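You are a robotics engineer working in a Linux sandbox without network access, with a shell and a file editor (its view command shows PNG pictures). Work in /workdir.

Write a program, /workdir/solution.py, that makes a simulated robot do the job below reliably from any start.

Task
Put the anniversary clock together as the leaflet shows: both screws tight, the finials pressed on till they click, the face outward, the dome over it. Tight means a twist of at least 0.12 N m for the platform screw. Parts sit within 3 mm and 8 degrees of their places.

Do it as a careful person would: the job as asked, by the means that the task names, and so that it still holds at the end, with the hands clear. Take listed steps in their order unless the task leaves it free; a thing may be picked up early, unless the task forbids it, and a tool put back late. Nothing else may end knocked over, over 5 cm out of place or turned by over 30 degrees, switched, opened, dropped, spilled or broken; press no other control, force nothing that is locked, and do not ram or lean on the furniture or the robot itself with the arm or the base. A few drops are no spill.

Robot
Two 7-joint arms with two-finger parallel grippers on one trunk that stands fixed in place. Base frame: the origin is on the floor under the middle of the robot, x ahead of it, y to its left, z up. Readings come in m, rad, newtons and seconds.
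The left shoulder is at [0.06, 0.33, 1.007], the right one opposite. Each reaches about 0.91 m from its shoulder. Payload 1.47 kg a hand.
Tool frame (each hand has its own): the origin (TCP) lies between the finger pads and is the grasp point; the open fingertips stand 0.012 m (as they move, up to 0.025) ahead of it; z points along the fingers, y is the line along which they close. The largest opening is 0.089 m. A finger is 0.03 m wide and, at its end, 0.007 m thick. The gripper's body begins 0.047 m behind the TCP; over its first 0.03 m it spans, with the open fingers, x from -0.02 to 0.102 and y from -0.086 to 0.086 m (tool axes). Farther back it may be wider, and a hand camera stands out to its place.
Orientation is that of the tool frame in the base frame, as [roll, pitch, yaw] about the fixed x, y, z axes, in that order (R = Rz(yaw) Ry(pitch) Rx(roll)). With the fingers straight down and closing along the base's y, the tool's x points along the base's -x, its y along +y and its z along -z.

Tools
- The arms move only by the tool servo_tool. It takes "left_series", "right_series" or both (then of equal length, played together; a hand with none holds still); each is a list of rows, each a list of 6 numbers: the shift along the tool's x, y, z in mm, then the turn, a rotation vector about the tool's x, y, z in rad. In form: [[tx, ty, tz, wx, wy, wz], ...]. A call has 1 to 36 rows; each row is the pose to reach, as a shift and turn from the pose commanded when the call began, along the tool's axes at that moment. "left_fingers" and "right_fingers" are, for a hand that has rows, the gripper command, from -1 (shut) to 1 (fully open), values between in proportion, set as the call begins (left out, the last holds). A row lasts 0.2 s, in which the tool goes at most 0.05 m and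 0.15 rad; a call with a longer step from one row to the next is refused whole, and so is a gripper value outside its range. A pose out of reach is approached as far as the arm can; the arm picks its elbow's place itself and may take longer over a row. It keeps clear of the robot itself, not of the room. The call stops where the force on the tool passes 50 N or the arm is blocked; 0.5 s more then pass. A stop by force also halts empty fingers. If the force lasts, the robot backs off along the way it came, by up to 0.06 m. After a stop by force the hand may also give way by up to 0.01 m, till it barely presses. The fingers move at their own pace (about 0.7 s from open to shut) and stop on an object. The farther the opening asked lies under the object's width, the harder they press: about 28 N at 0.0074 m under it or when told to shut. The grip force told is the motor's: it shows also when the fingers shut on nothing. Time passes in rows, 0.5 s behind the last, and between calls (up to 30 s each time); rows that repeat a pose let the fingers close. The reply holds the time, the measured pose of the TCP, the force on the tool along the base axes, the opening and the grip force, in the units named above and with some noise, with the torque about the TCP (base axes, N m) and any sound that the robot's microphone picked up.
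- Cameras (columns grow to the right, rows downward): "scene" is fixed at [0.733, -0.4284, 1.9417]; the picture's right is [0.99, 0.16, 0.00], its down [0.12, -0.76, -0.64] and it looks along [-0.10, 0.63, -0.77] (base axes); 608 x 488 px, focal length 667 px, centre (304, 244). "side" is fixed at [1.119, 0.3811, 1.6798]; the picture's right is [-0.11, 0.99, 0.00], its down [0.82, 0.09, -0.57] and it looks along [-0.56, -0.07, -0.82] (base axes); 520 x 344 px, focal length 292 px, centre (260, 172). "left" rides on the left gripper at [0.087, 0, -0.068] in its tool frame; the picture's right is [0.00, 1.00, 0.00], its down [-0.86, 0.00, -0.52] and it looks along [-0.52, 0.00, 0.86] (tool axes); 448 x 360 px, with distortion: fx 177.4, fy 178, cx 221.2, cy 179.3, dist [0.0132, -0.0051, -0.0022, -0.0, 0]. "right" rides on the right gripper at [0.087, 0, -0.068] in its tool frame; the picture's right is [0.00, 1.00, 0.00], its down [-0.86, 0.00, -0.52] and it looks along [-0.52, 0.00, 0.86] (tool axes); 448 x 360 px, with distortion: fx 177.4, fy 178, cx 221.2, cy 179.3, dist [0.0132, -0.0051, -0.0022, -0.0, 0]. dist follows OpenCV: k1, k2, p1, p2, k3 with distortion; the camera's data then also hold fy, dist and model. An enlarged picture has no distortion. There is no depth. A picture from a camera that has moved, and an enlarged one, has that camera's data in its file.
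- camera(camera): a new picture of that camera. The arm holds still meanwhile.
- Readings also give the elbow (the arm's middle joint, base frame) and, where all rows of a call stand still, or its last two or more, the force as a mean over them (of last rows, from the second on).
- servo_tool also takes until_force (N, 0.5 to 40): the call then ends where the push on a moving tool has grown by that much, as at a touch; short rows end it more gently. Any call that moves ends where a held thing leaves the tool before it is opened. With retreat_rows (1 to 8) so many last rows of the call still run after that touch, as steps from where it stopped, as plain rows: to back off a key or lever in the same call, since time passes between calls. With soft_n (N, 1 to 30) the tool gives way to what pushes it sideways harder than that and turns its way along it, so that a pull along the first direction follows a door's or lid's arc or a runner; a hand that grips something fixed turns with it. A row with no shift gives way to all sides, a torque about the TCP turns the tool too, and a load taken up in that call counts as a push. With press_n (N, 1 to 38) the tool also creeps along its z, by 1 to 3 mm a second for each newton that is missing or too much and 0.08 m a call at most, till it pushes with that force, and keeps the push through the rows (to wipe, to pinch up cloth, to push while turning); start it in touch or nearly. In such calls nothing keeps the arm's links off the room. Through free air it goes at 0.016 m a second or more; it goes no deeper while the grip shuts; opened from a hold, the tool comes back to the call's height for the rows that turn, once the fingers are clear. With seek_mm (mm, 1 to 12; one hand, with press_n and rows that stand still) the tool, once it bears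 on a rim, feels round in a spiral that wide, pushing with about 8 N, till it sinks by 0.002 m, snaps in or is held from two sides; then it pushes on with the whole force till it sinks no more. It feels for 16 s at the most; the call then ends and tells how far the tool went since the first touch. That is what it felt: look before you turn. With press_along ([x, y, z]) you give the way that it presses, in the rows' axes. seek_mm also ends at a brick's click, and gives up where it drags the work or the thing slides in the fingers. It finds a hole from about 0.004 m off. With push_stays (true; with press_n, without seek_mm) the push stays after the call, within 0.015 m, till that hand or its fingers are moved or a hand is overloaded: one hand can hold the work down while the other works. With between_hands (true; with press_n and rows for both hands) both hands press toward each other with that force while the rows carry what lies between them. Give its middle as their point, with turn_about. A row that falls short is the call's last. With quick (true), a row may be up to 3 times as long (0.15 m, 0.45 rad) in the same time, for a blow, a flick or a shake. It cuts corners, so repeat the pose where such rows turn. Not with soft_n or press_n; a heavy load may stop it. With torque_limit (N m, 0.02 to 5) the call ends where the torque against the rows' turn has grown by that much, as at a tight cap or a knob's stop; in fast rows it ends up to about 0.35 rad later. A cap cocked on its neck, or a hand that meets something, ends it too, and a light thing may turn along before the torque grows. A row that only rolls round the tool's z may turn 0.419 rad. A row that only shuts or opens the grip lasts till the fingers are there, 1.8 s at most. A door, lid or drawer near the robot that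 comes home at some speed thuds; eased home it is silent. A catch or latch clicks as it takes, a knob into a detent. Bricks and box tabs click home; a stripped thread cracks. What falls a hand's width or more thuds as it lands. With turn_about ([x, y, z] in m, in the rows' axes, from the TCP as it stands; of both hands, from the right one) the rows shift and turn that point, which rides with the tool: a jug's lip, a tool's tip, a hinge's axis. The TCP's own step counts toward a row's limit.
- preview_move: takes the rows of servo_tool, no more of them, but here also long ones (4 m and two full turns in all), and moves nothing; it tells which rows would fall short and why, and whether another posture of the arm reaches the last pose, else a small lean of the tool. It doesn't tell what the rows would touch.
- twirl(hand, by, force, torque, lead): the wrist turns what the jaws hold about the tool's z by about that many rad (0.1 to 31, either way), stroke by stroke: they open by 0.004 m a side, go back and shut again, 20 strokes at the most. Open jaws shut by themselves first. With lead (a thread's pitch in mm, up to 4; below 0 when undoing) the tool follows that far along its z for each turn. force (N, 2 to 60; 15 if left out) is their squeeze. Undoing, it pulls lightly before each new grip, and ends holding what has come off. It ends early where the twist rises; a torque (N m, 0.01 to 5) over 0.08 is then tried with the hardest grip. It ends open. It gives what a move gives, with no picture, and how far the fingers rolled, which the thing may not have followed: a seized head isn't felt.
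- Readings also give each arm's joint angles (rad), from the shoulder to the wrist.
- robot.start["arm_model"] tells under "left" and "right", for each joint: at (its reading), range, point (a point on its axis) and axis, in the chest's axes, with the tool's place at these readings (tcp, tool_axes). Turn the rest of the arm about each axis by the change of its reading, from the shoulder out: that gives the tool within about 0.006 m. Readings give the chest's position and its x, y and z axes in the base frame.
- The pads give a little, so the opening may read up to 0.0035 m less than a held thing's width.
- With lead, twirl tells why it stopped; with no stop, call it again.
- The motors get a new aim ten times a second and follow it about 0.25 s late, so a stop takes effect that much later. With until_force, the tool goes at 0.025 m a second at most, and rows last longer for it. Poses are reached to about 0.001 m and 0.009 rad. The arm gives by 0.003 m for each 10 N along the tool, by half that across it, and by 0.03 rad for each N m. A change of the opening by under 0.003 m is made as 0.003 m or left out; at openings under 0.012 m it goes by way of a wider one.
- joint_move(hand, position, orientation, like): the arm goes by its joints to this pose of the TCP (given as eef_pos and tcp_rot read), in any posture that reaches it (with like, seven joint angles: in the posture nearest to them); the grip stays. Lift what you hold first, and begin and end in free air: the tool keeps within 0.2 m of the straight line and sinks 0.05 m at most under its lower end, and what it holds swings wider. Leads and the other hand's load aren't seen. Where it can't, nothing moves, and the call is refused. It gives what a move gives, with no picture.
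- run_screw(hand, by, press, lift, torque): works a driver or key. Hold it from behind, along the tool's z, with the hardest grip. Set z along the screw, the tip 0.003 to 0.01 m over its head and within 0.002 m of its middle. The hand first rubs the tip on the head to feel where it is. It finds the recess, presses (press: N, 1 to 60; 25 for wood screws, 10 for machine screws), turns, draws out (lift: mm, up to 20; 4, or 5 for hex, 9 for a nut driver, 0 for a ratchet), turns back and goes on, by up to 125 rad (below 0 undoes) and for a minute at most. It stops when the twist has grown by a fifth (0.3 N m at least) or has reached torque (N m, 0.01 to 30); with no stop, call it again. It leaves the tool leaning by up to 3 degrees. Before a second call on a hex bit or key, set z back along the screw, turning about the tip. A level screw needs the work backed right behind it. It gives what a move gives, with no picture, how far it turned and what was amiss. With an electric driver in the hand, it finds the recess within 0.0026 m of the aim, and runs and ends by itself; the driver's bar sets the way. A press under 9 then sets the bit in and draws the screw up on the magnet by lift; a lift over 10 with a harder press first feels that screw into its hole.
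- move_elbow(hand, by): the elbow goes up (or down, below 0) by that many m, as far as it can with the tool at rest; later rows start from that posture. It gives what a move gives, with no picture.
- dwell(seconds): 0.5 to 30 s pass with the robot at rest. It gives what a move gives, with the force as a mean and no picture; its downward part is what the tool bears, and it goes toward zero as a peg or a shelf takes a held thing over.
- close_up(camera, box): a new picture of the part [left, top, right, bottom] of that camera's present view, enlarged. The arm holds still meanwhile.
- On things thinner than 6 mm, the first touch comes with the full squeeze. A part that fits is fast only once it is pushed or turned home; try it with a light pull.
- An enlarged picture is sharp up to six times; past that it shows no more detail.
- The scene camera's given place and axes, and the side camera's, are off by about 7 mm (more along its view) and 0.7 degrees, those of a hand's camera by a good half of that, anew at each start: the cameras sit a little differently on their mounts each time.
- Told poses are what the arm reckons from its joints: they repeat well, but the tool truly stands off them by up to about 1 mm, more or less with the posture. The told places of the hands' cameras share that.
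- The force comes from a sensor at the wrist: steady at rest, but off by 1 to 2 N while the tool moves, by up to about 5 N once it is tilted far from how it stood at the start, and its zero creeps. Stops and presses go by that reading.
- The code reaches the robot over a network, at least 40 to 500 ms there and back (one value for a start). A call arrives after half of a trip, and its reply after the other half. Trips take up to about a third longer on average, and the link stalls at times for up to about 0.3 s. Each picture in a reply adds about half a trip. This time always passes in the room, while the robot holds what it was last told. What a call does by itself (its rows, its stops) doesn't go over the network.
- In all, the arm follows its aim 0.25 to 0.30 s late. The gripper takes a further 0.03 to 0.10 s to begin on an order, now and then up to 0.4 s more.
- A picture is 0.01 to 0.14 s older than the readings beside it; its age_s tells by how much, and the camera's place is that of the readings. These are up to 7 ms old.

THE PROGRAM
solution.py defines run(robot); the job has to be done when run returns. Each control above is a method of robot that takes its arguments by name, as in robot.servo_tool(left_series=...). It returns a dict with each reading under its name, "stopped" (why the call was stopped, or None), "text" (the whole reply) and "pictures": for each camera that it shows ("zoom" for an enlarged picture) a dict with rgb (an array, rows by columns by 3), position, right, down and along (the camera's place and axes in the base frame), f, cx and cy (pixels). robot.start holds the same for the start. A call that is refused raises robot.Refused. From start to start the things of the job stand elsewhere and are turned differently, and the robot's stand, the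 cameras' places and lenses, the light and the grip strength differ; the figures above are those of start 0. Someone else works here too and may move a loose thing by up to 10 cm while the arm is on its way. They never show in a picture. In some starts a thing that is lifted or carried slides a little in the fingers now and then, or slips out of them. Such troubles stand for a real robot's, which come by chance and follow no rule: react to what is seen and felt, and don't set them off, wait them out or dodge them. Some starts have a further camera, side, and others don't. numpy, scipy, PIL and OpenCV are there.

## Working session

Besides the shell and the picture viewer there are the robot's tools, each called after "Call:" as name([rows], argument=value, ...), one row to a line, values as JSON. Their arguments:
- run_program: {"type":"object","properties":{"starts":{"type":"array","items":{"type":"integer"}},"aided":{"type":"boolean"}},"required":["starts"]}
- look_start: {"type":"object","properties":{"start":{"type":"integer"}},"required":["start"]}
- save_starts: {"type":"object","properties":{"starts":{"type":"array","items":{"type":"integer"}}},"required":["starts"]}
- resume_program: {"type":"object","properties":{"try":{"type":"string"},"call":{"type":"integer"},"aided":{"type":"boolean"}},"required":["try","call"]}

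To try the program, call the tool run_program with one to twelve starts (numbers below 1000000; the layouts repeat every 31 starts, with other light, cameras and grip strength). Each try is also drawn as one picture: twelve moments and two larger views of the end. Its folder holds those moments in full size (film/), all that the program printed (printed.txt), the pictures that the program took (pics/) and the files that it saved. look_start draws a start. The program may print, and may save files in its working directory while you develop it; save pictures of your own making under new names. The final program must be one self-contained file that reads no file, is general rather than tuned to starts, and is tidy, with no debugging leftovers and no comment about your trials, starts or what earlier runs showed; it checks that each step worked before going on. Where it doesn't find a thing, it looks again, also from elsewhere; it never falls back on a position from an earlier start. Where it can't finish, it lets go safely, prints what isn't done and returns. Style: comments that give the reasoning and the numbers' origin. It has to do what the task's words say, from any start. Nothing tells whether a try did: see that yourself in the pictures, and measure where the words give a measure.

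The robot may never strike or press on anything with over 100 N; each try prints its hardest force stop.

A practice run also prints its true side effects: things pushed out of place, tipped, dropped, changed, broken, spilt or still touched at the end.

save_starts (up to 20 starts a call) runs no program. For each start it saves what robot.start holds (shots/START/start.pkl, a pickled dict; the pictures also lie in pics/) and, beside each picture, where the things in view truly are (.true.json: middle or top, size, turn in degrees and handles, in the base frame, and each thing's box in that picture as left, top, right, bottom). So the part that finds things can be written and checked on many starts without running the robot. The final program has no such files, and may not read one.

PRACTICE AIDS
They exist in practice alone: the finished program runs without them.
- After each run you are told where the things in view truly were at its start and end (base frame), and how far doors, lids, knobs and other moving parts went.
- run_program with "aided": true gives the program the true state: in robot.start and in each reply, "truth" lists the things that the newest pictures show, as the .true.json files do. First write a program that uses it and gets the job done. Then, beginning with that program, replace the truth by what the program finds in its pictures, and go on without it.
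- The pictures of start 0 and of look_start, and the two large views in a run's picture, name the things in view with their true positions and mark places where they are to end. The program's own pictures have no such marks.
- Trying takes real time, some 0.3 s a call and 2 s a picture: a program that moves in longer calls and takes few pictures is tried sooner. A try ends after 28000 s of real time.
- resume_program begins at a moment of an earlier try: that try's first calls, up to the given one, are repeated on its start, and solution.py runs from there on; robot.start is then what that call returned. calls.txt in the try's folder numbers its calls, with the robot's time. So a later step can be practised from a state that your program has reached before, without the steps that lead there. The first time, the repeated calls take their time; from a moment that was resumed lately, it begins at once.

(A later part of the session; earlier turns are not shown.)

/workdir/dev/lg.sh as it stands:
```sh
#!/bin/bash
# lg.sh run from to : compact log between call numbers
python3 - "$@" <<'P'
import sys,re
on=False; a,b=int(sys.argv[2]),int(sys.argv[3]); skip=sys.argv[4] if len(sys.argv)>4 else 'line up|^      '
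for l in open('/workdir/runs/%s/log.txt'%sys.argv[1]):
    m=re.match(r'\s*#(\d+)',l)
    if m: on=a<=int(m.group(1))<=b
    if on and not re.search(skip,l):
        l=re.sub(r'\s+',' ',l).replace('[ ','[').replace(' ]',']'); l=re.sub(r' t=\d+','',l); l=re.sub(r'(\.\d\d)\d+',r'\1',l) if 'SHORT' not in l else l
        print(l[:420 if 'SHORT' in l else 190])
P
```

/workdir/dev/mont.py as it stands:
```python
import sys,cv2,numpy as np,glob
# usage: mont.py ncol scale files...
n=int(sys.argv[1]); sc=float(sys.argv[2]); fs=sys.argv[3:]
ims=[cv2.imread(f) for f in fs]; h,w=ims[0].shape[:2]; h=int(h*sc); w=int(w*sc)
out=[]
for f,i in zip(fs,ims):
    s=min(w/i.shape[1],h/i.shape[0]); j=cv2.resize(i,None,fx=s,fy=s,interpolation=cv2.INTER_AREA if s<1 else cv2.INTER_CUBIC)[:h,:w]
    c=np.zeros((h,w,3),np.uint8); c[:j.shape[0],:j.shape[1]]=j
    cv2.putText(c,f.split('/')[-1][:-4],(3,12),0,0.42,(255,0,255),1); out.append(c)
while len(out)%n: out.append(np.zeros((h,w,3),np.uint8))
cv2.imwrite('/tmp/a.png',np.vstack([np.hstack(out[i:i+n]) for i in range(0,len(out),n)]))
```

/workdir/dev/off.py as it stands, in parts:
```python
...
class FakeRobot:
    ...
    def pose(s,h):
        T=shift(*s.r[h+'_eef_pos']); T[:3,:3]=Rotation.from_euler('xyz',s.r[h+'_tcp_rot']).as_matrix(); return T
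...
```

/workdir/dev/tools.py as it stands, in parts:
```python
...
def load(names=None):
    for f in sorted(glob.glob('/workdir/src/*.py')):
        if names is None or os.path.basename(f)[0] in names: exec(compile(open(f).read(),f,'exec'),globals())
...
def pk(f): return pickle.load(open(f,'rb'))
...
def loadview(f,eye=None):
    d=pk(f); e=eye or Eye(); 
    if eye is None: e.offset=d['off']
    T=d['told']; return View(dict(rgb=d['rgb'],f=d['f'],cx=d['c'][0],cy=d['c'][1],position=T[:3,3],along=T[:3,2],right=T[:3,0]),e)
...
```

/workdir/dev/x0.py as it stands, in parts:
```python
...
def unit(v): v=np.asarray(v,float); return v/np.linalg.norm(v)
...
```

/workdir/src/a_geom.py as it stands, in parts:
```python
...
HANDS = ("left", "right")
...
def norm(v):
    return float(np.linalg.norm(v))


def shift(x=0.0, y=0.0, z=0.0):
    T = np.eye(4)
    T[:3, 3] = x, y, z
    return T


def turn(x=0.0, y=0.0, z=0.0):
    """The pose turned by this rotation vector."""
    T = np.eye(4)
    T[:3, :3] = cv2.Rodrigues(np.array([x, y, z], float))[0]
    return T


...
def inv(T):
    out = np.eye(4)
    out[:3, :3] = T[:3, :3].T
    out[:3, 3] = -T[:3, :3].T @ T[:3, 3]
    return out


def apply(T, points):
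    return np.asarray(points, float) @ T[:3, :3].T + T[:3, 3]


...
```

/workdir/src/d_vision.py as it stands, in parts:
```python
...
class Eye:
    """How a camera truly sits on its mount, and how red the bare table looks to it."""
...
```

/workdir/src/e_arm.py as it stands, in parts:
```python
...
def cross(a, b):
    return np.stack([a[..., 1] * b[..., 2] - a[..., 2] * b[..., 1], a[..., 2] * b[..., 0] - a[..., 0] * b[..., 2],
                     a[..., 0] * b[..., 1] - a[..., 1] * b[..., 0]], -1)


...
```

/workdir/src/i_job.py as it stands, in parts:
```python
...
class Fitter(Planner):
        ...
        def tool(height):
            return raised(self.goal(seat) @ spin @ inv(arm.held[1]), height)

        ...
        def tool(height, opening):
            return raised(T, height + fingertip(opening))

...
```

Call:
run_program(starts=[2,12,1,13])

```text
start 2: the program ran to its end; ended at 694 s after 475 calls; force stops 0; side effects: none; picture: runs/040_start2/film.png
truly, at the start (base frame, m): clock base middle [0.605, 0.125, 0.788], turned -167.0 degrees; pendulum middle [0.798, 0.242, 0.771], turned 49.0 degrees; pendulum weight middle [0.608, 0.402, 0.756], turned 30.0 degrees; pendulum weight middle [0.548, 0.302, 0.756], turned 14.0 degrees; pendulum weight middle [0.671, 0.522, 0.756], turned -28.0 degrees; pendulum weight middle [0.56, 0.435, 0.756], turned -85.0 degrees; pillar middle [0.681, 0.485, 0.781], turned -104.0 degrees; pillar middle [0.667, 0.427, 0.781], turned -104.0 degrees; platform middle [0.768, 0.385, 0.764], turned -160.0 degrees; clock movement middle [0.646, -0.249, 0.769], turned -172.0 degrees; clock face middle [0.744, 0.3, 0.776], turned -104.0 degrees; clear dome middle [0.786, -0.238, 0.845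], turned -4.0 degrees; platform screw middle [0.689, -0.109, 0.752], turned 61.0 degrees; platform screw middle [0.579, -0.091, 0.744], turned 170.0 degrees; finial middle [0.664, -0.326, 0.754], turned 1.0 degrees; finial middle [0.596, -0.222, 0.754], turned 2.0 degrees
truly, at the end (base frame, m): clock base middle [0.605, 0.125, 0.788], turned -167.0 degrees; pendulum middle [0.798, 0.242, 0.771], turned 49.0 degrees; pendulum weight middle [0.608, 0.402, 0.756], turned 30.0 degrees; pendulum weight middle [0.548, 0.302, 0.756], turned 14.0 degrees; pendulum weight middle [0.671, 0.522, 0.756], turned -28.0 degrees; pendulum weight middle [0.56, 0.435, 0.756], turned -85.0 degrees; pillar middle [0.646, 0.135, 0.798], turned -109.0 degrees; pillar middle [0.564, 0.116, 0.798], turned -112.0 degrees; platform middle [0.772, 0.386, 0.764], turned -159.0 degrees; clock movement middle [0.646, -0.249, 0.769], turned -172.0 degrees; clock face middle [0.744, 0.3, 0.776], turned -104.0 degrees; clear dome middle [0.786, -0.238, 0.845], turned -4.0 degrees; platform screw middle [0.689, -0.109, 0.752], turned 61.0 degrees; platform screw middle [0.579, -0.091, 0.744], turned 170.0 degrees; finial middle [0.664, -0.326, 0.754], turned 1.0 degrees; finial middle [0.596, -0.222, 0.754], turned 2.0 degrees
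While trying to fit the platform (1 to go): a rod's end is not where it was.
While trying to fit the platform (1 to go): a rod's end is not where it was.
While trying to fit the platform (1 to go): a rod's end is not where it was.
While trying to fit the platform (1 to go): a rod's end is not where it was.
While trying to fit the platform (1 to go): a rod's end is not where it was.
While trying to fit the platform (1 to go): a rod's end is not where it was.
Not done: fit the platform (1 to go); fit the screw (2 to go); tighten the screws; fit the movement (1 to go); fit the finial (2 to go); fit the face (1 to go); fit the dome (1 to go).
calls 475 t 694 real 838

start 12: the program ran to its end; ended at 664 s after 397 calls; force stops 0; side effects: none; picture: runs/040_start12/film.png
truly, at the start (base frame, m): clock base middle [0.656, 0.072, 0.788], turned 108.0 degrees; pendulum middle [0.666, 0.274, 0.779], turned 1.0 degrees; pendulum weight middle [0.563, 0.277, 0.756], turned 69.0 degrees; pendulum weight middle [0.687, 0.539, 0.748], turned 51.0 degrees; pendulum weight middle [0.537, 0.497, 0.748], turned -53.0 degrees; pendulum weight middle [0.65, 0.363, 0.756], turned 74.0 degrees; pillar middle [0.66, 0.48, 0.781], turned -90.0 degrees; pillar middle [0.66, 0.42, 0.781], turned -90.0 degrees; platform middle [0.813, 0.461, 0.757], turned -160.0 degrees; clock movement middle [0.67, -0.308, 0.769], turned 163.0 degrees; clock face middle [0.765, 0.315, 0.776], turned -90.0 degrees; clear dome middle [0.772, -0.165, 0.845], turned -166.0 degrees; platform screw middle [0.568, -0.073, 0.744], turned -169.0 degrees; platform screw middle [0.667, -0.076, 0.744], turned -32.0 degrees; finial middle [0.671, -0.24, 0.754], turned 60.0 degrees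; finial middle [0.74, -0.3, 0.754], turned -100.0 degrees
truly, at the end (base frame, m): clock base middle [0.656, 0.072, 0.788], turned 108.0 degrees; pendulum middle [0.666, 0.274, 0.779], turned 1.0 degrees; pendulum weight middle [0.563, 0.277, 0.756], turned 69.0 degrees; pendulum weight middle [0.687, 0.539, 0.748], turned 51.0 degrees; pendulum weight middle [0.537, 0.497, 0.748], turned -53.0 degrees; pendulum weight middle [0.65, 0.363, 0.756], turned 74.0 degrees; pillar middle [0.669, 0.031, 0.798], turned -136.0 degrees; pillar middle [0.642, 0.111, 0.798], turned -134.0 degrees; platform middle [0.879, 0.409, 0.746], turned -160.0 degrees; clock movement middle [0.67, -0.308, 0.769], turned 163.0 degrees; clock face middle [0.765, 0.315, 0.776], turned -90.0 degrees; clear dome middle [0.772, -0.165, 0.845], turned -166.0 degrees; platform screw middle [0.568, -0.073, 0.744], turned -169.0 degrees; platform screw middle [0.667, -0.076, 0.744], turned -32.0 degrees; finial middle [0.671, -0.24, 0.754], turned 60.0 degrees; finial middle [0.74, -0.3, 0.754], turned -100.0 degrees
While trying to fit the pillar (2 to go): the pillar slipped out of the left hand.
While trying to fit the platform (1 to go): no hand can take the platform as it lies.
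While trying to fit the platform (1 to go): the platform is no longer where it was.
While trying to fit the platform (1 to go): the fingers closed to 19.6 mm on the platform.
While trying to fit the platform (1 to go): the fingers closed to 19.6 mm on the platform.
While trying to fit the platform (1 to go): the fingers closed to 19.9 mm on the platform.
Not done: fit the platform (1 to go); fit the screw (2 to go); tighten the screws; fit the movement (1 to go); fit the finial (2 to go); fit the face (1 to go); fit the dome (1 to go).
calls 397 t 664 real 683

start 1: the program ran to its end; ended at 108 s after 86 calls; force stops 0; side effects: none; picture: runs/040_start1/film.png
truly, at the start (base frame, m): clock base middle [0.605, 0.03, 0.788], turned 75.0 degrees; pendulum middle [0.699, 0.225, 0.771], turned -103.0 degrees; pendulum weight middle [0.554, 0.402, 0.756], turned 38.0 degrees; pendulum weight middle [0.556, 0.458, 0.756], turned -72.0 degrees; pendulum weight middle [0.644, 0.371, 0.756], turned -66.0 degrees; pendulum weight middle [0.685, 0.451, 0.756], turned -96.0 degrees; pillar middle [0.66, 0.48, 0.781], turned -90.0 degrees; pillar middle [0.66, 0.42, 0.781], turned -90.0 degrees; platform middle [0.751, 0.485, 0.762], turned -68.0 degrees; clock movement middle [0.659, -0.34, 0.769], turned 31.0 degrees; clock face middle [0.765, 0.315, 0.776], turned -90.0 degrees; clear dome middle [0.721, -0.163, 0.845], turned -113.0 degrees; platform screw middle [0.58, -0.229, 0.752], turned 109.0 degrees; platform screw middle [0.539, -0.291, 0.744], turned 162.0 degrees; finial middle [0.8, -0.317, 0.754], turned -61.0 degrees; finial middle [0.868, -0.168, 0.746], turned 114.0 degrees
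truly, at the end (base frame, m): clock base middle [0.605, 0.03, 0.788], turned 75.0 degrees; pendulum middle [0.699, 0.225, 0.771], turned -103.0 degrees; pendulum weight middle [0.554, 0.402, 0.756], turned 38.0 degrees; pendulum weight middle [0.556, 0.458, 0.756], turned -72.0 degrees; pendulum weight middle [0.644, 0.371, 0.756], turned -66.0 degrees; pendulum weight middle [0.685, 0.451, 0.756], turned -96.0 degrees; pillar middle [0.66, 0.48, 0.781], turned -90.0 degrees; pillar middle [0.66, 0.42, 0.781], turned -90.0 degrees; platform middle [0.751, 0.485, 0.762], turned -68.0 degrees; clock movement middle [0.659, -0.34, 0.769], turned 31.0 degrees; clock face middle [0.765, 0.315, 0.776], turned -90.0 degrees; clear dome middle [0.721, -0.163, 0.845], turned -113.0 degrees; platform screw middle [0.58, -0.229, 0.752], turned 109.0 degrees; platform screw middle [0.539, -0.291, 0.744], turned 162.0 degrees; finial middle [0.8, -0.317, 0.754], turned -61.0 degrees; finial middle [0.868, -0.168, 0.746], turned 114.0 degrees
While trying to fit the pillar (2 to go): the left arm stopped: left hand out of reach, approached as far as the arm can.
While trying to fit the pillar (2 to go): the left arm stopped: left hand out of reach, approached as far as the arm can.
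While trying to fit the pillar (2 to go): the left arm stopped: left hand out of reach, approached as far as the arm can.
While trying to fit the pillar (2 to go): the left arm stopped: left hand out of reach, approached as far as the arm can.
While trying to fit the pillar (2 to go): the left arm stopped: left hand out of reach, approached as far as the arm can.
While trying to fit the pillar (2 to go): the left arm stopped: left hand out of reach, approached as far as the arm can.
Not done: fit the pillar (2 to go); fit the platform (1 to go); fit the screw (2 to go); tighten the screws; fit the movement (1 to go); fit the finial (2 to go); fit the face (1 to go); fit the dome (1 to go).
calls 86 t 108 real 135

start 13: the program ran to its end; ended at 520 s after 379 calls; force stops 0; side effects: none; picture: runs/040_start13/film.png
truly, at the start (base frame, m): clock base middle [0.414, 0.444, 0.788], turned -156.0 degrees; pendulum middle [0.384, 0.628, 0.779], turned 60.0 degrees; pendulum weight middle [0.304, 0.533, 0.756], turned 74.0 degrees; pendulum weight middle [0.148, 0.634, 0.756], turned 116.0 degrees; pendulum weight middle [0.256, 0.617, 0.756], turned -25.0 degrees; pendulum weight middle [0.176, 0.683, 0.756], turned 171.0 degrees; pillar middle [0.198, 0.725, 0.781], turned -45.0 degrees; pillar middle [0.241, 0.683, 0.781], turned -45.0 degrees; platform middle [0.4, 0.728, 0.754], turned -48.0 degrees; clock movement middle [0.74, 0.167, 0.769], turned -45.0 degrees; clock face middle [0.389, 0.683, 0.776], turned -45.0 degrees; clear dome middle [0.748, 0.345, 0.845], turned -18.0 degrees; finial middle [0.872, 0.309, 0.746], turned -120.0 degrees; finial middle [0.692, 0.195, 0.754], turned 26.0 degrees; pendulum board middle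 [0.276, 0.676, 0.751], turned -45.0 degrees; stubby screwdriver middle [0.601, 0.233, 0.764], turned -45.0 degrees
truly, at the end (base frame, m): clock base middle [0.414, 0.445, 0.788], turned -156.0 degrees; pendulum middle [0.384, 0.628, 0.779], turned 60.0 degrees; pendulum weight middle [0.304, 0.533, 0.756], turned 74.0 degrees; pendulum weight middle [0.148, 0.634, 0.756], turned 116.0 degrees; pendulum weight middle [0.256, 0.617, 0.756], turned -25.0 degrees; pendulum weight middle [0.176, 0.683, 0.756], turned 171.0 degrees; pillar middle [0.453, 0.462, 0.798], turned -102.0 degrees; pillar middle [0.375, 0.428, 0.798], turned -99.0 degrees; platform middle [0.411, 0.451, 0.839], turned -156.0 degrees; clock movement middle [0.74, 0.167, 0.769], turned -45.0 degrees; clock face middle [0.389, 0.683, 0.776], turned -45.0 degrees; clear dome middle [0.748, 0.345, 0.845], turned -18.0 degrees; finial middle [0.872, 0.309, 0.746], turned -120.0 degrees; finial middle [0.692, 0.195, 0.754], turned 26.0 degrees; stubby screwdriver middle [0.601, 0.233, 0.764], turned -45.0 degrees; clock board middle [0.707, 0.255, 0.75], turned -45.0 degrees
While trying to fit the platform (1 to go): the fingers closed to 20.1 mm on the platform.
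While trying to fit the platform (1 to go): the platform slipped out of the left hand.
While trying to fit the platform (1 to go): no hand can take the platform as it lies.
While trying to fit the platform (1 to go): the part is nowhere to be seen.
While trying to fit the platform (1 to go): no hand can take the platform as it lies.
While trying to fit the platform (1 to go): the part is nowhere to be seen.
Not done: fit the platform (1 to go); fit the screw (2 to go); tighten the screws; fit the movement (1 to go); fit the finial (2 to go); fit the face (1 to go); fit the dome (1 to go).
calls 379 t 520 real 621
```

```bash
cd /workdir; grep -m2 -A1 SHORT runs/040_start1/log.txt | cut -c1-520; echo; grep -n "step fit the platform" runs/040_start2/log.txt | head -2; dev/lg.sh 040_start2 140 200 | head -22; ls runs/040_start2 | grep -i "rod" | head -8
```

```text
   #70 SHORT left pos [0.6448, 0.4239, 0.8467] rot [2.96, -0.049, 0.474] q [0.003, 1.398, -1.436, 0.571, -1.592, -1.611, 3.06] elbow [0.3501, 0.3809, 1.051] rows 8 [10.5  17.95  2.23  0.29 -0.09  0.5 ] from [0.6396, 0.4274, 0.8395] [2.845, -0.016, 0.664] [0.066, 1.197, -1.028, 0.939, -1.897, -1.403, 3.04]
TROUBLE the left arm stopped: left hand out of reach, approached as far as the arm can ['work', 'bring', 'take', 'pick', 'travel', 'move']
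   #72 SHORT left pos [0.6407, 0.4295, 0.8781] rot [2.953, -0.057, 0.476] q [0.002, 1.347, -1.445, 0.586, -1.606, -1.649, 3.047] elbow [0.3469, 0.3819, 1.0659] rows 6 [  1.99   0.   -39.95   0.    -0.    -0.  ] from [0.6448, 0.424, 0.8465] [2.96, -0.049, 0.477] [0.005, 1.398, -1.435, 0.572, -1.592, -1.611, 3.06]
#72 t=94 step fit the pillar (2 to go)

44:#104 t=154 step fit the platform (1 to go)
56:#127 t=187 step fit the platform (1 to go)
#170 survey table 0.73 
#170 plan platform left 0.04 left 0.94 direct [-11.36 0. 20.84 0. 2967.06 0.] 
#175 examine platform [769.1 384.9 763.6] tilt 0.0 0.78 
#175 plan platform left 0.04 left 0.89 direct [-11.36 0. 20.84 0. 2967.06 0.] 
#177 last look platform [768.9 384.9 763.7] tilt 0.0 0.77 0.86 
#180 grip platform 0.02 0.02 [-0.08 0.53 0.29 2.21 0.3 -3.79] 
#183 in hand platform [604.7 125.6 855.2] tilt 0.8 0.51 [-0.03 -0.03 -1.45 -0.72 -11.06 2.83] 
#184 base base [605.3 125.3 787.2] tilt 0.0 0.93 [0.13 0.07 0.13 0.02 0.03 0.01] 
#186 rod bit [564.4 115.7 834.9] tilt 0.0 0.0 [0. 0. 0.] 
#187 rod bit [646. 133.9 834.9] tilt 0.0 0.75 [-0.26 -1.03 0.] 
TROUBLE a rod's end is not where it was ['work', 'bring', 'insert', 'look', 'aim_at'] 
#190 set down True [0.28 -0.09 1.63] 
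#194 step fit the platform (1 to go) 
n0119_rod_bit0.jpg
n0119_rod_bit0.pkl
n0120_rod_bit0.jpg
n0120_rod_bit0.pkl
n0186_rod_bit0.jpg
n0186_rod_bit0.pkl
n0187_rod_bit0.jpg
n0187_rod_bit0.pkl
```

```bash
cd /workdir && for s in 12 13; do echo == $s; grep -i "platform\|TROUBLE" runs/040_start$s/log.txt | sed 's/  */ /g' | cut -c1-170 | head -32; done
```

```text
== 12
 platform [814. 462. 757.] t15 
TROUBLE the pillar slipped out of the left hand ['work', 'bring', 'take', 'pick', 'move', 'go', 'play', 'use']
 platform [812. 463. 748.] t165 
#164 t=258 step fit the platform (1 to go)
#164 t=258 plan platform left 0.0675 None inf staged None
#168 t=268 examine platform [811.4 462.7 748.8] tilt 166.9 0.822
#168 t=268 plan platform left 0.0675 None inf staged None
#168 t=268 plan platform left 0.0675 None inf staged None
#168 t=268 plan platform left 0.0675 None inf staged None
#168 t=268 plan platform left 0.0675 None inf staged None
#168 t=268 plan platform left 0.0675 None inf staged None
TROUBLE no hand can take the platform as it lies ['work', 'bring', 'take']
#170 t=275 step fit the platform (1 to go)
 platform [814. 462. 755.] t15 
#214 t=317 plan platform left 0.0681 left 2.881 direct [ -12.05 0. 23.59 0. 2617.99 0. ]
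#219 t=349 examine platform [812.4 463.5 754.1] tilt 12.2 0.4268
#219 t=349 plan platform left 0.0681 left 3.704 direct [ -12.05 0. 25.29 0. 2617.99 0. ]
#221 t=353 last look platform [812.4 463.5 754.1] tilt 12.2 0.2689 0.0
TROUBLE the platform is no longer where it was ['work', 'bring', 'take', 'pick']
#223 t=356 step fit the platform (1 to go)
 platform [874. 411. 747.] t0 
#268 t=408 plan platform left 0.0676 left 13.7736 staged [ -17.22 0. 27.01 1759.99 1759.99 729.01]
#273 t=442 examine platform [872.8 410.8 746.5] tilt 0.0 0.9333
#273 t=442 plan platform left 0.0676 left 13.7639 staged [ -17.22 0. 27.01 1759.99 1759.99 729.01]
#273 t=442 plan platform left 0.0676 left 13.7639 staged [ -17.22 0. 27.01 1759.99 1759.99 729.01]
#273 t=442 plan platform left 0.0676 left 13.964 staged [ -17.22 0. 27.01 1759.99 1759.99 729.01]
#273 t=442 plan platform left 0.0676 left 13.7639 staged [ -17.22 0. 27.01 1759.99 1759.99 729.01]
#273 t=442 plan platform left 0.0676 left 13.964 staged [ -17.22 0. 27.01 1759.99 1759.99 729.01]
#275 t=449 last look platform [872.7 410.8 746.5] tilt 0.0 0.8939 0.8803
#278 t=454 grip platform 0.0276 0.0196 [ 0.78 -0.63 -1.07 5.27 -0.28 3.67]
TROUBLE the fingers closed to 19.6 mm on the platform ['work', 'bring', 'take', 'pick']
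#280 t=457 step fit the platform (1 to go)
== 13
 platform [399. 728. 755.] t3 
#107 t=151 step fit the platform (1 to go)
#107 t=151 plan platform left 0.0099 left 5.6818 direct [ 0. -0. 29.59 -2221.44 -2221.44 0. ]
#111 t=158 examine platform [399.7 728.4 754.8] tilt 0.0 0.7156
#111 t=158 plan platform left 0.0099 left 5.6714 staged [ -11. 0. 25.57 -0. -3141.59 -0. ]
#113 t=162 last look platform [399.7 728.4 754.7] tilt 0.0 0.6369 0.5912
#116 t=167 grip platform 0.028 0.0201 [ 0.06 0.97 -3.51 -1.58 -0.63 -2.53]
TROUBLE the fingers closed to 20.1 mm on the platform ['work', 'bring', 'take', 'pick']
#118 t=170 step fit the platform (1 to go)
 platform [403. 730. 755.] t1 
#160 t=196 plan platform left 0.0081 left 2.1611 direct [ -11. 0. 25.57 -0. -3141.59 -0. ]
#165 t=225 examine platform [403.4 730.5 754.8] tilt 0.0 0.7548
#165 t=225 plan platform left 0.0081 left 1.6268 direct [ -11. 0. 25.57 -0. -3141.59 -0. ]
#167 t=231 last look platform [403.4 730.3 754.8] tilt 0.0 0.7388 0.6962
#170 t=237 grip platform 0.028 0.0281 [-0.37 0.12 0.05 1.65 -0.03 -1.55]
#173 t=243 in hand platform [409.3 445.1 850. ] tilt 3.8 0.6746 [-1.99 -0.31 2.63 -1.78 63.54 12.1 ]
TROUBLE the platform slipped out of the left hand ['work', 'bring', 'insert', 'lower', 'play', 'use']
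#186 t=262 step fit the platform (1 to go)
 platform [432. 396. 754.] t79
#235 t=315 plan platform left 0.0045 None inf staged None
#239 t=345 examine platform [431.4 398.4 756.8] tilt 68.3 0.4967
#239 t=345 plan platform left 0.0045 None inf staged None
#239 t=345 plan platform left 0.0045 None inf staged None
#239 t=345 plan platform left 0.0045 None inf staged None
#239 t=345 plan platform left 0.0045 None inf staged None
#239 t=345 plan platform left 0.0045 None inf staged None
#239 t=345 plan platform left 0.0045 None inf staged None
#239 t=345 plan platform left 0.0045 None inf staged None
TROUBLE no hand can take the platform as it lies ['work', 'bring', 'take']
#241 t=351 step fit the platform (1 to go)
TROUBLE the part is nowhere to be seen ['work', 'bring', 'take']
#283 t=376 step fit the platform (1 to go)
```

```bash
cd /workdir && python dev/mont.py 4 0.75 runs/040_start2/n0186_rod_bit0.jpg runs/040_start2/n0187_rod_bit0.jpg runs/040_start2/n0183_inhand*0.jpg runs/040_start12/n0168_examine*[01].jpg runs/040_start12/n0273_examine*0.jpg runs/040_start12/n0275_last*.jpg runs/040_start13/n0111_examine*0.jpg runs/040_start13/n0113_last*.jpg runs/040_start13/n0167_last*.jpg runs/040_start13/n0173_inhand*.jpg runs/040_start13/n0239_examine*0.jpg; dev/lg.sh 040_start13 170 186 '^      '; python - <<'E'
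import pickle,numpy as np
np.set_printoptions(suppress=True,precision=3)
s=pickle.load(open('/workdir/shots/1/start.pkl','rb'))
for h in('left',):
    m=s['arm_model'][h]
    print({k:v for k,v in m.items() if k!='joints'} if isinstance(m,dict) else m)
    if isinstance(m,dict) and 'joints' in m:
        for q in m['joints']: print(q)
E
```

```text
#170 grip platform 0.02 0.02 [-0.37 0.12 0.05 1.65 -0.03 -1.55] 
#173 in hand platform [409.3 445.1 850.] tilt 3.8 0.67 [-1.99 -0.31 2.63 -1.78 63.54 12.1] 
#174 base base [413.1 445.5 787.7] tilt 0.0 0.93 [0.09 0.02 -0.01 0.09 -0.09 0.03] 
#176 rod bit [374.4 427.4 835.3] tilt 0.0 1.0 [-0.3 -1.06 -0.] 
#177 rod bit [451.7 461.1 835.3] tilt 0.0 0.80 [0.23 -1.41 -0.] 
#178 line up [-0.39 0.4 0.5] 
#179 line up [-0.18 -0.26 0.5] 
#180 line up [0.32 0.14 -0.6] 
#181 line up [0.38 0.18 0.15] 
#182 line up [0.25 0.19 0.36] 
#183 lowered True [0.69 -0.27 5.24] [0.5 -0.2 -0.1] 
 #184 servo_tool heard None stopped stopped in row 2 (left hand): the held thing left the tool; the commanded pose is now the measured one 
TROUBLE the platform slipped out of the left hand ['work', 'bring', 'insert', 'lower', 'play', 'use'] 
#186 step fit the platform (1 to go) 
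{'at': [0.64315, -0.38764, -0.26005, 2.05443, -0.09809, 1.46433, -2.72952], 'range': [[-3.05433, 3.05433], [-2.02458, 2.05949], [-3.05433, 3.05433], [-0.05236, 3.15905], [-3.05433, 3.05433], [-1.65806, 3.10669], [-3.05433, 3.05433]], 'point': [[0.06, 0.33, 0.0], [0.06, 0.33, 0.0], [-0.0286, 0.3964, 0.2713], [0.0171, 0.379, 0.2904], [0.3397, 0.2462, 0.3304], [0.3397, 0.2462, 0.3304], [0.4093, 0.2159, 0.2334]], 'axis': [[0.0, 0.0, -1.0], [0.5998, 0.8002, 0.0], [0.3024, -0.2267, -0.9258], [0.3891, 0.916, -0.0972], [-0.911, 0.3983, 0.1071], [0.4007, 0.9162, 0.0002], [0.0006, -0.0005, 1.0]], 'slides': [False, False, False, False, False, False, False], 'tcp': [0.4092, 0.2159, 0.0836], 'tool_axes': [[-1.0, 0.0002, 0.0006], [0.0002, 1.0, 0.0005], [-0.0006, 0.0005, -1.0]]}
```

View /tmp/a.png

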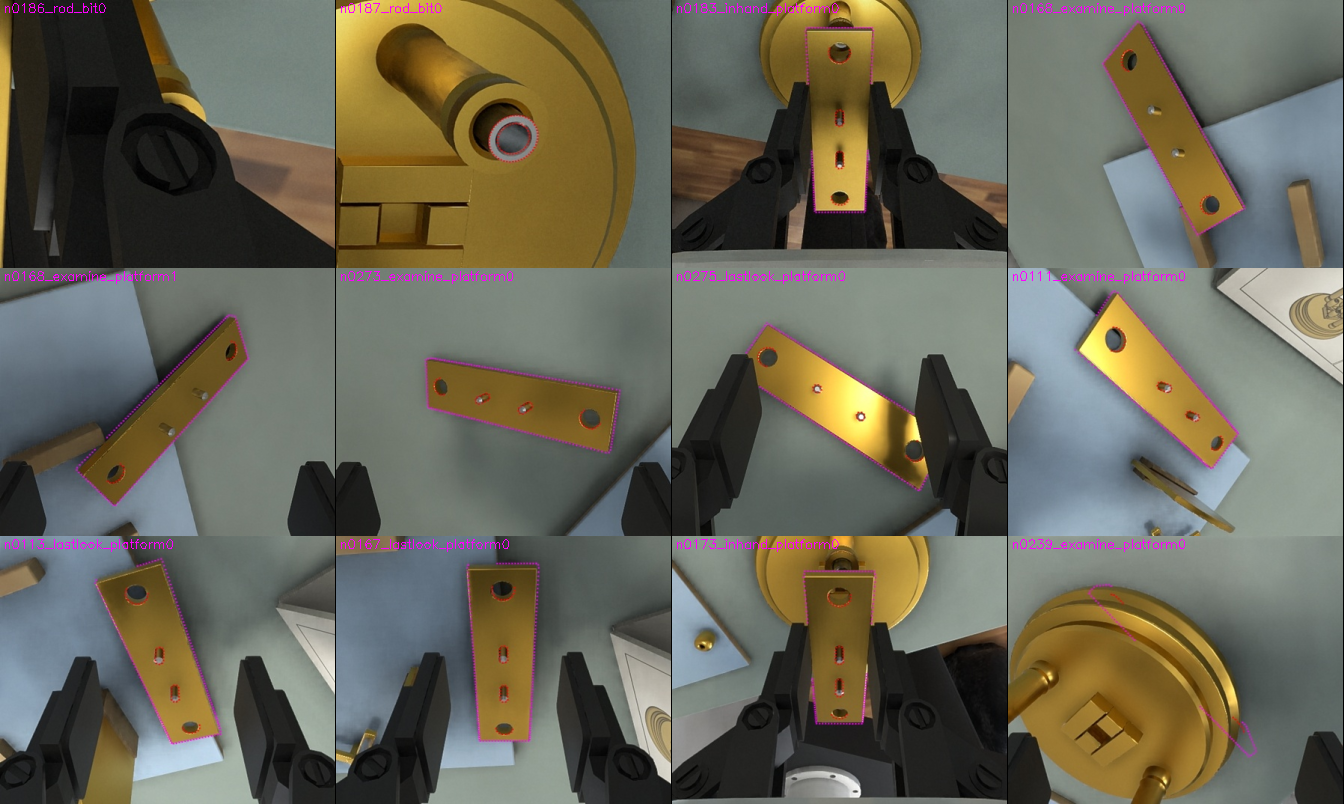

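```bash
cd /workdir && export OMP_NUM_THREADS=1 OPENBLAS_NUM_THREADS=1; cat > /tmp/d4.py <<'E'
exec(open('/workdir/dev/off.py').read())
for f in sorted(glob.glob('runs/039*/n*rod_bit0.pkl')+glob.glob('runs/040*/n*rod_bit0.pkl')):
    d=pk(f); e=Eye(); e.offset=d['off']; v=loadview(f,e); T,T0=d['T'],d['T0']; off=(T-T0)[:3,3]
    if norm(off)==0: continue
    ray=T[:3,3]+[0,0,.0044]-v.pose[:3,3]; h=unit(ray*[1,1,0]); tan=norm(ray[:2])/-ray[2]
    print(f[5:-13],d['held'][0][0] if d['held'] else '-','tan %.2f along %.2f across %.2f'%(tan,off@h*1000,np.cross(h,off)[2]*1000),'tool',(off@v.tool[:3,:2]*1000).round(2), (apply(inv(v.tool),T[:3,3])*1000).round())
E
python /tmp/d4.py; cat > dev/kin.py <<'E'
exec(open('/workdir/dev/off.py').read())
def fk(m,q):
    T=np.eye(4); pts=[]; ax=[]
    for p,a,q0,qq in zip(m['point'],m['axis'],m['at'],q):
        pts.append(apply(T,p)); ax.append(T[:3,:3]@unit(a)); T=T@shift(*p)@turn(*unit(a)*(qq-q0))@shift(*-np.array(p))
    E=shift(*m['tcp']); E[:3,:3]=np.array(m['tool_axes']).T
    return T@E,np.array(pts),np.array(ax)
if __name__=='__main__':
    s=pk('/workdir/shots/1/start.pkl')
    for h in HANDS:
        T,p,a=fk(s['arm_model'][h],np.zeros(7)); print(h,(T*1).round(3),(p*1000).round(),a.round(2),sep='\n')
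E
python dev/kin.py | head -20
```

```text
040_start13/n0176 platform tan 1.37 along 0.94 across 0.57 tool [-0.71  0.84] [-54.  50.  56.]
040_start13/n0177 platform tan 0.71 along 1.14 across 0.86 tool [-0.38  1.38] [30. 52. 51.]
040_start2/n0120 platform tan 0.49 along -0.13 across -0.39 tool [-0.23 -0.34] [24. 50. 52.]
040_start2/n0187 platform tan 0.50 along 1.04 across 0.17 tool [-0.48  0.94] [25. 51. 50.]
040_start2/n0259 platform tan 0.49 along 0.54 across -0.27 tool [-0.53  0.27] [24. 51. 52.]
040_start2/n0326 platform tan 0.48 along -0.16 across -0.80 tool [-0.53 -0.61] [24. 50. 52.]
040_start2/n0398 platform tan 0.50 along 0.62 across -0.26 tool [-0.58  0.33] [24. 51. 52.]
040_start2/n0465 platform tan 0.48 along 0.13 across -0.23 tool [-0.26 -0.04] [25. 51. 52.]
left
[[-1.   -0.   -0.   -0.04]
 [ 0.   -1.   -0.    0.33]
 [-0.   -0.    1.    0.88]
 [ 0.    0.    0.    1.  ]]
[[ 60. 330.   0.]
 [ 60. 330.   0.]
 [ 60. 330. 293.]
 [113. 330. 293.]
 [ 35. 330. 635.]
 [ 35. 330. 635.]
 [-41. 330. 732.]]
[[ 0.  0. -1.]
 [ 0.  1.  0.]
 [-0. -0. -1.]
 [ 0.  1. -0.]
 [ 0. -0. -1.]
 [ 0.  1.  0.]
 [ 0.  0. -1.]]
right
```

```bash
cd /workdir; ls; wc -l src/*.py
```

```text
dev
pics
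runs
shots
solution.py
src
start0
    99 src/a_geom.py
    87 src/b_solid.py
   183 src/c_models.py
   234 src/d_vision.py
   154 src/e_arm.py
   372 src/f_world.py
   270 src/g_find.py
   398 src/h_hands.py
   524 src/i_job.py
  2321 total
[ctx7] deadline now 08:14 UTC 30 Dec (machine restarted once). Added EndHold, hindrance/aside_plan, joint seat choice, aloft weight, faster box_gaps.
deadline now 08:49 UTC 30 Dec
```

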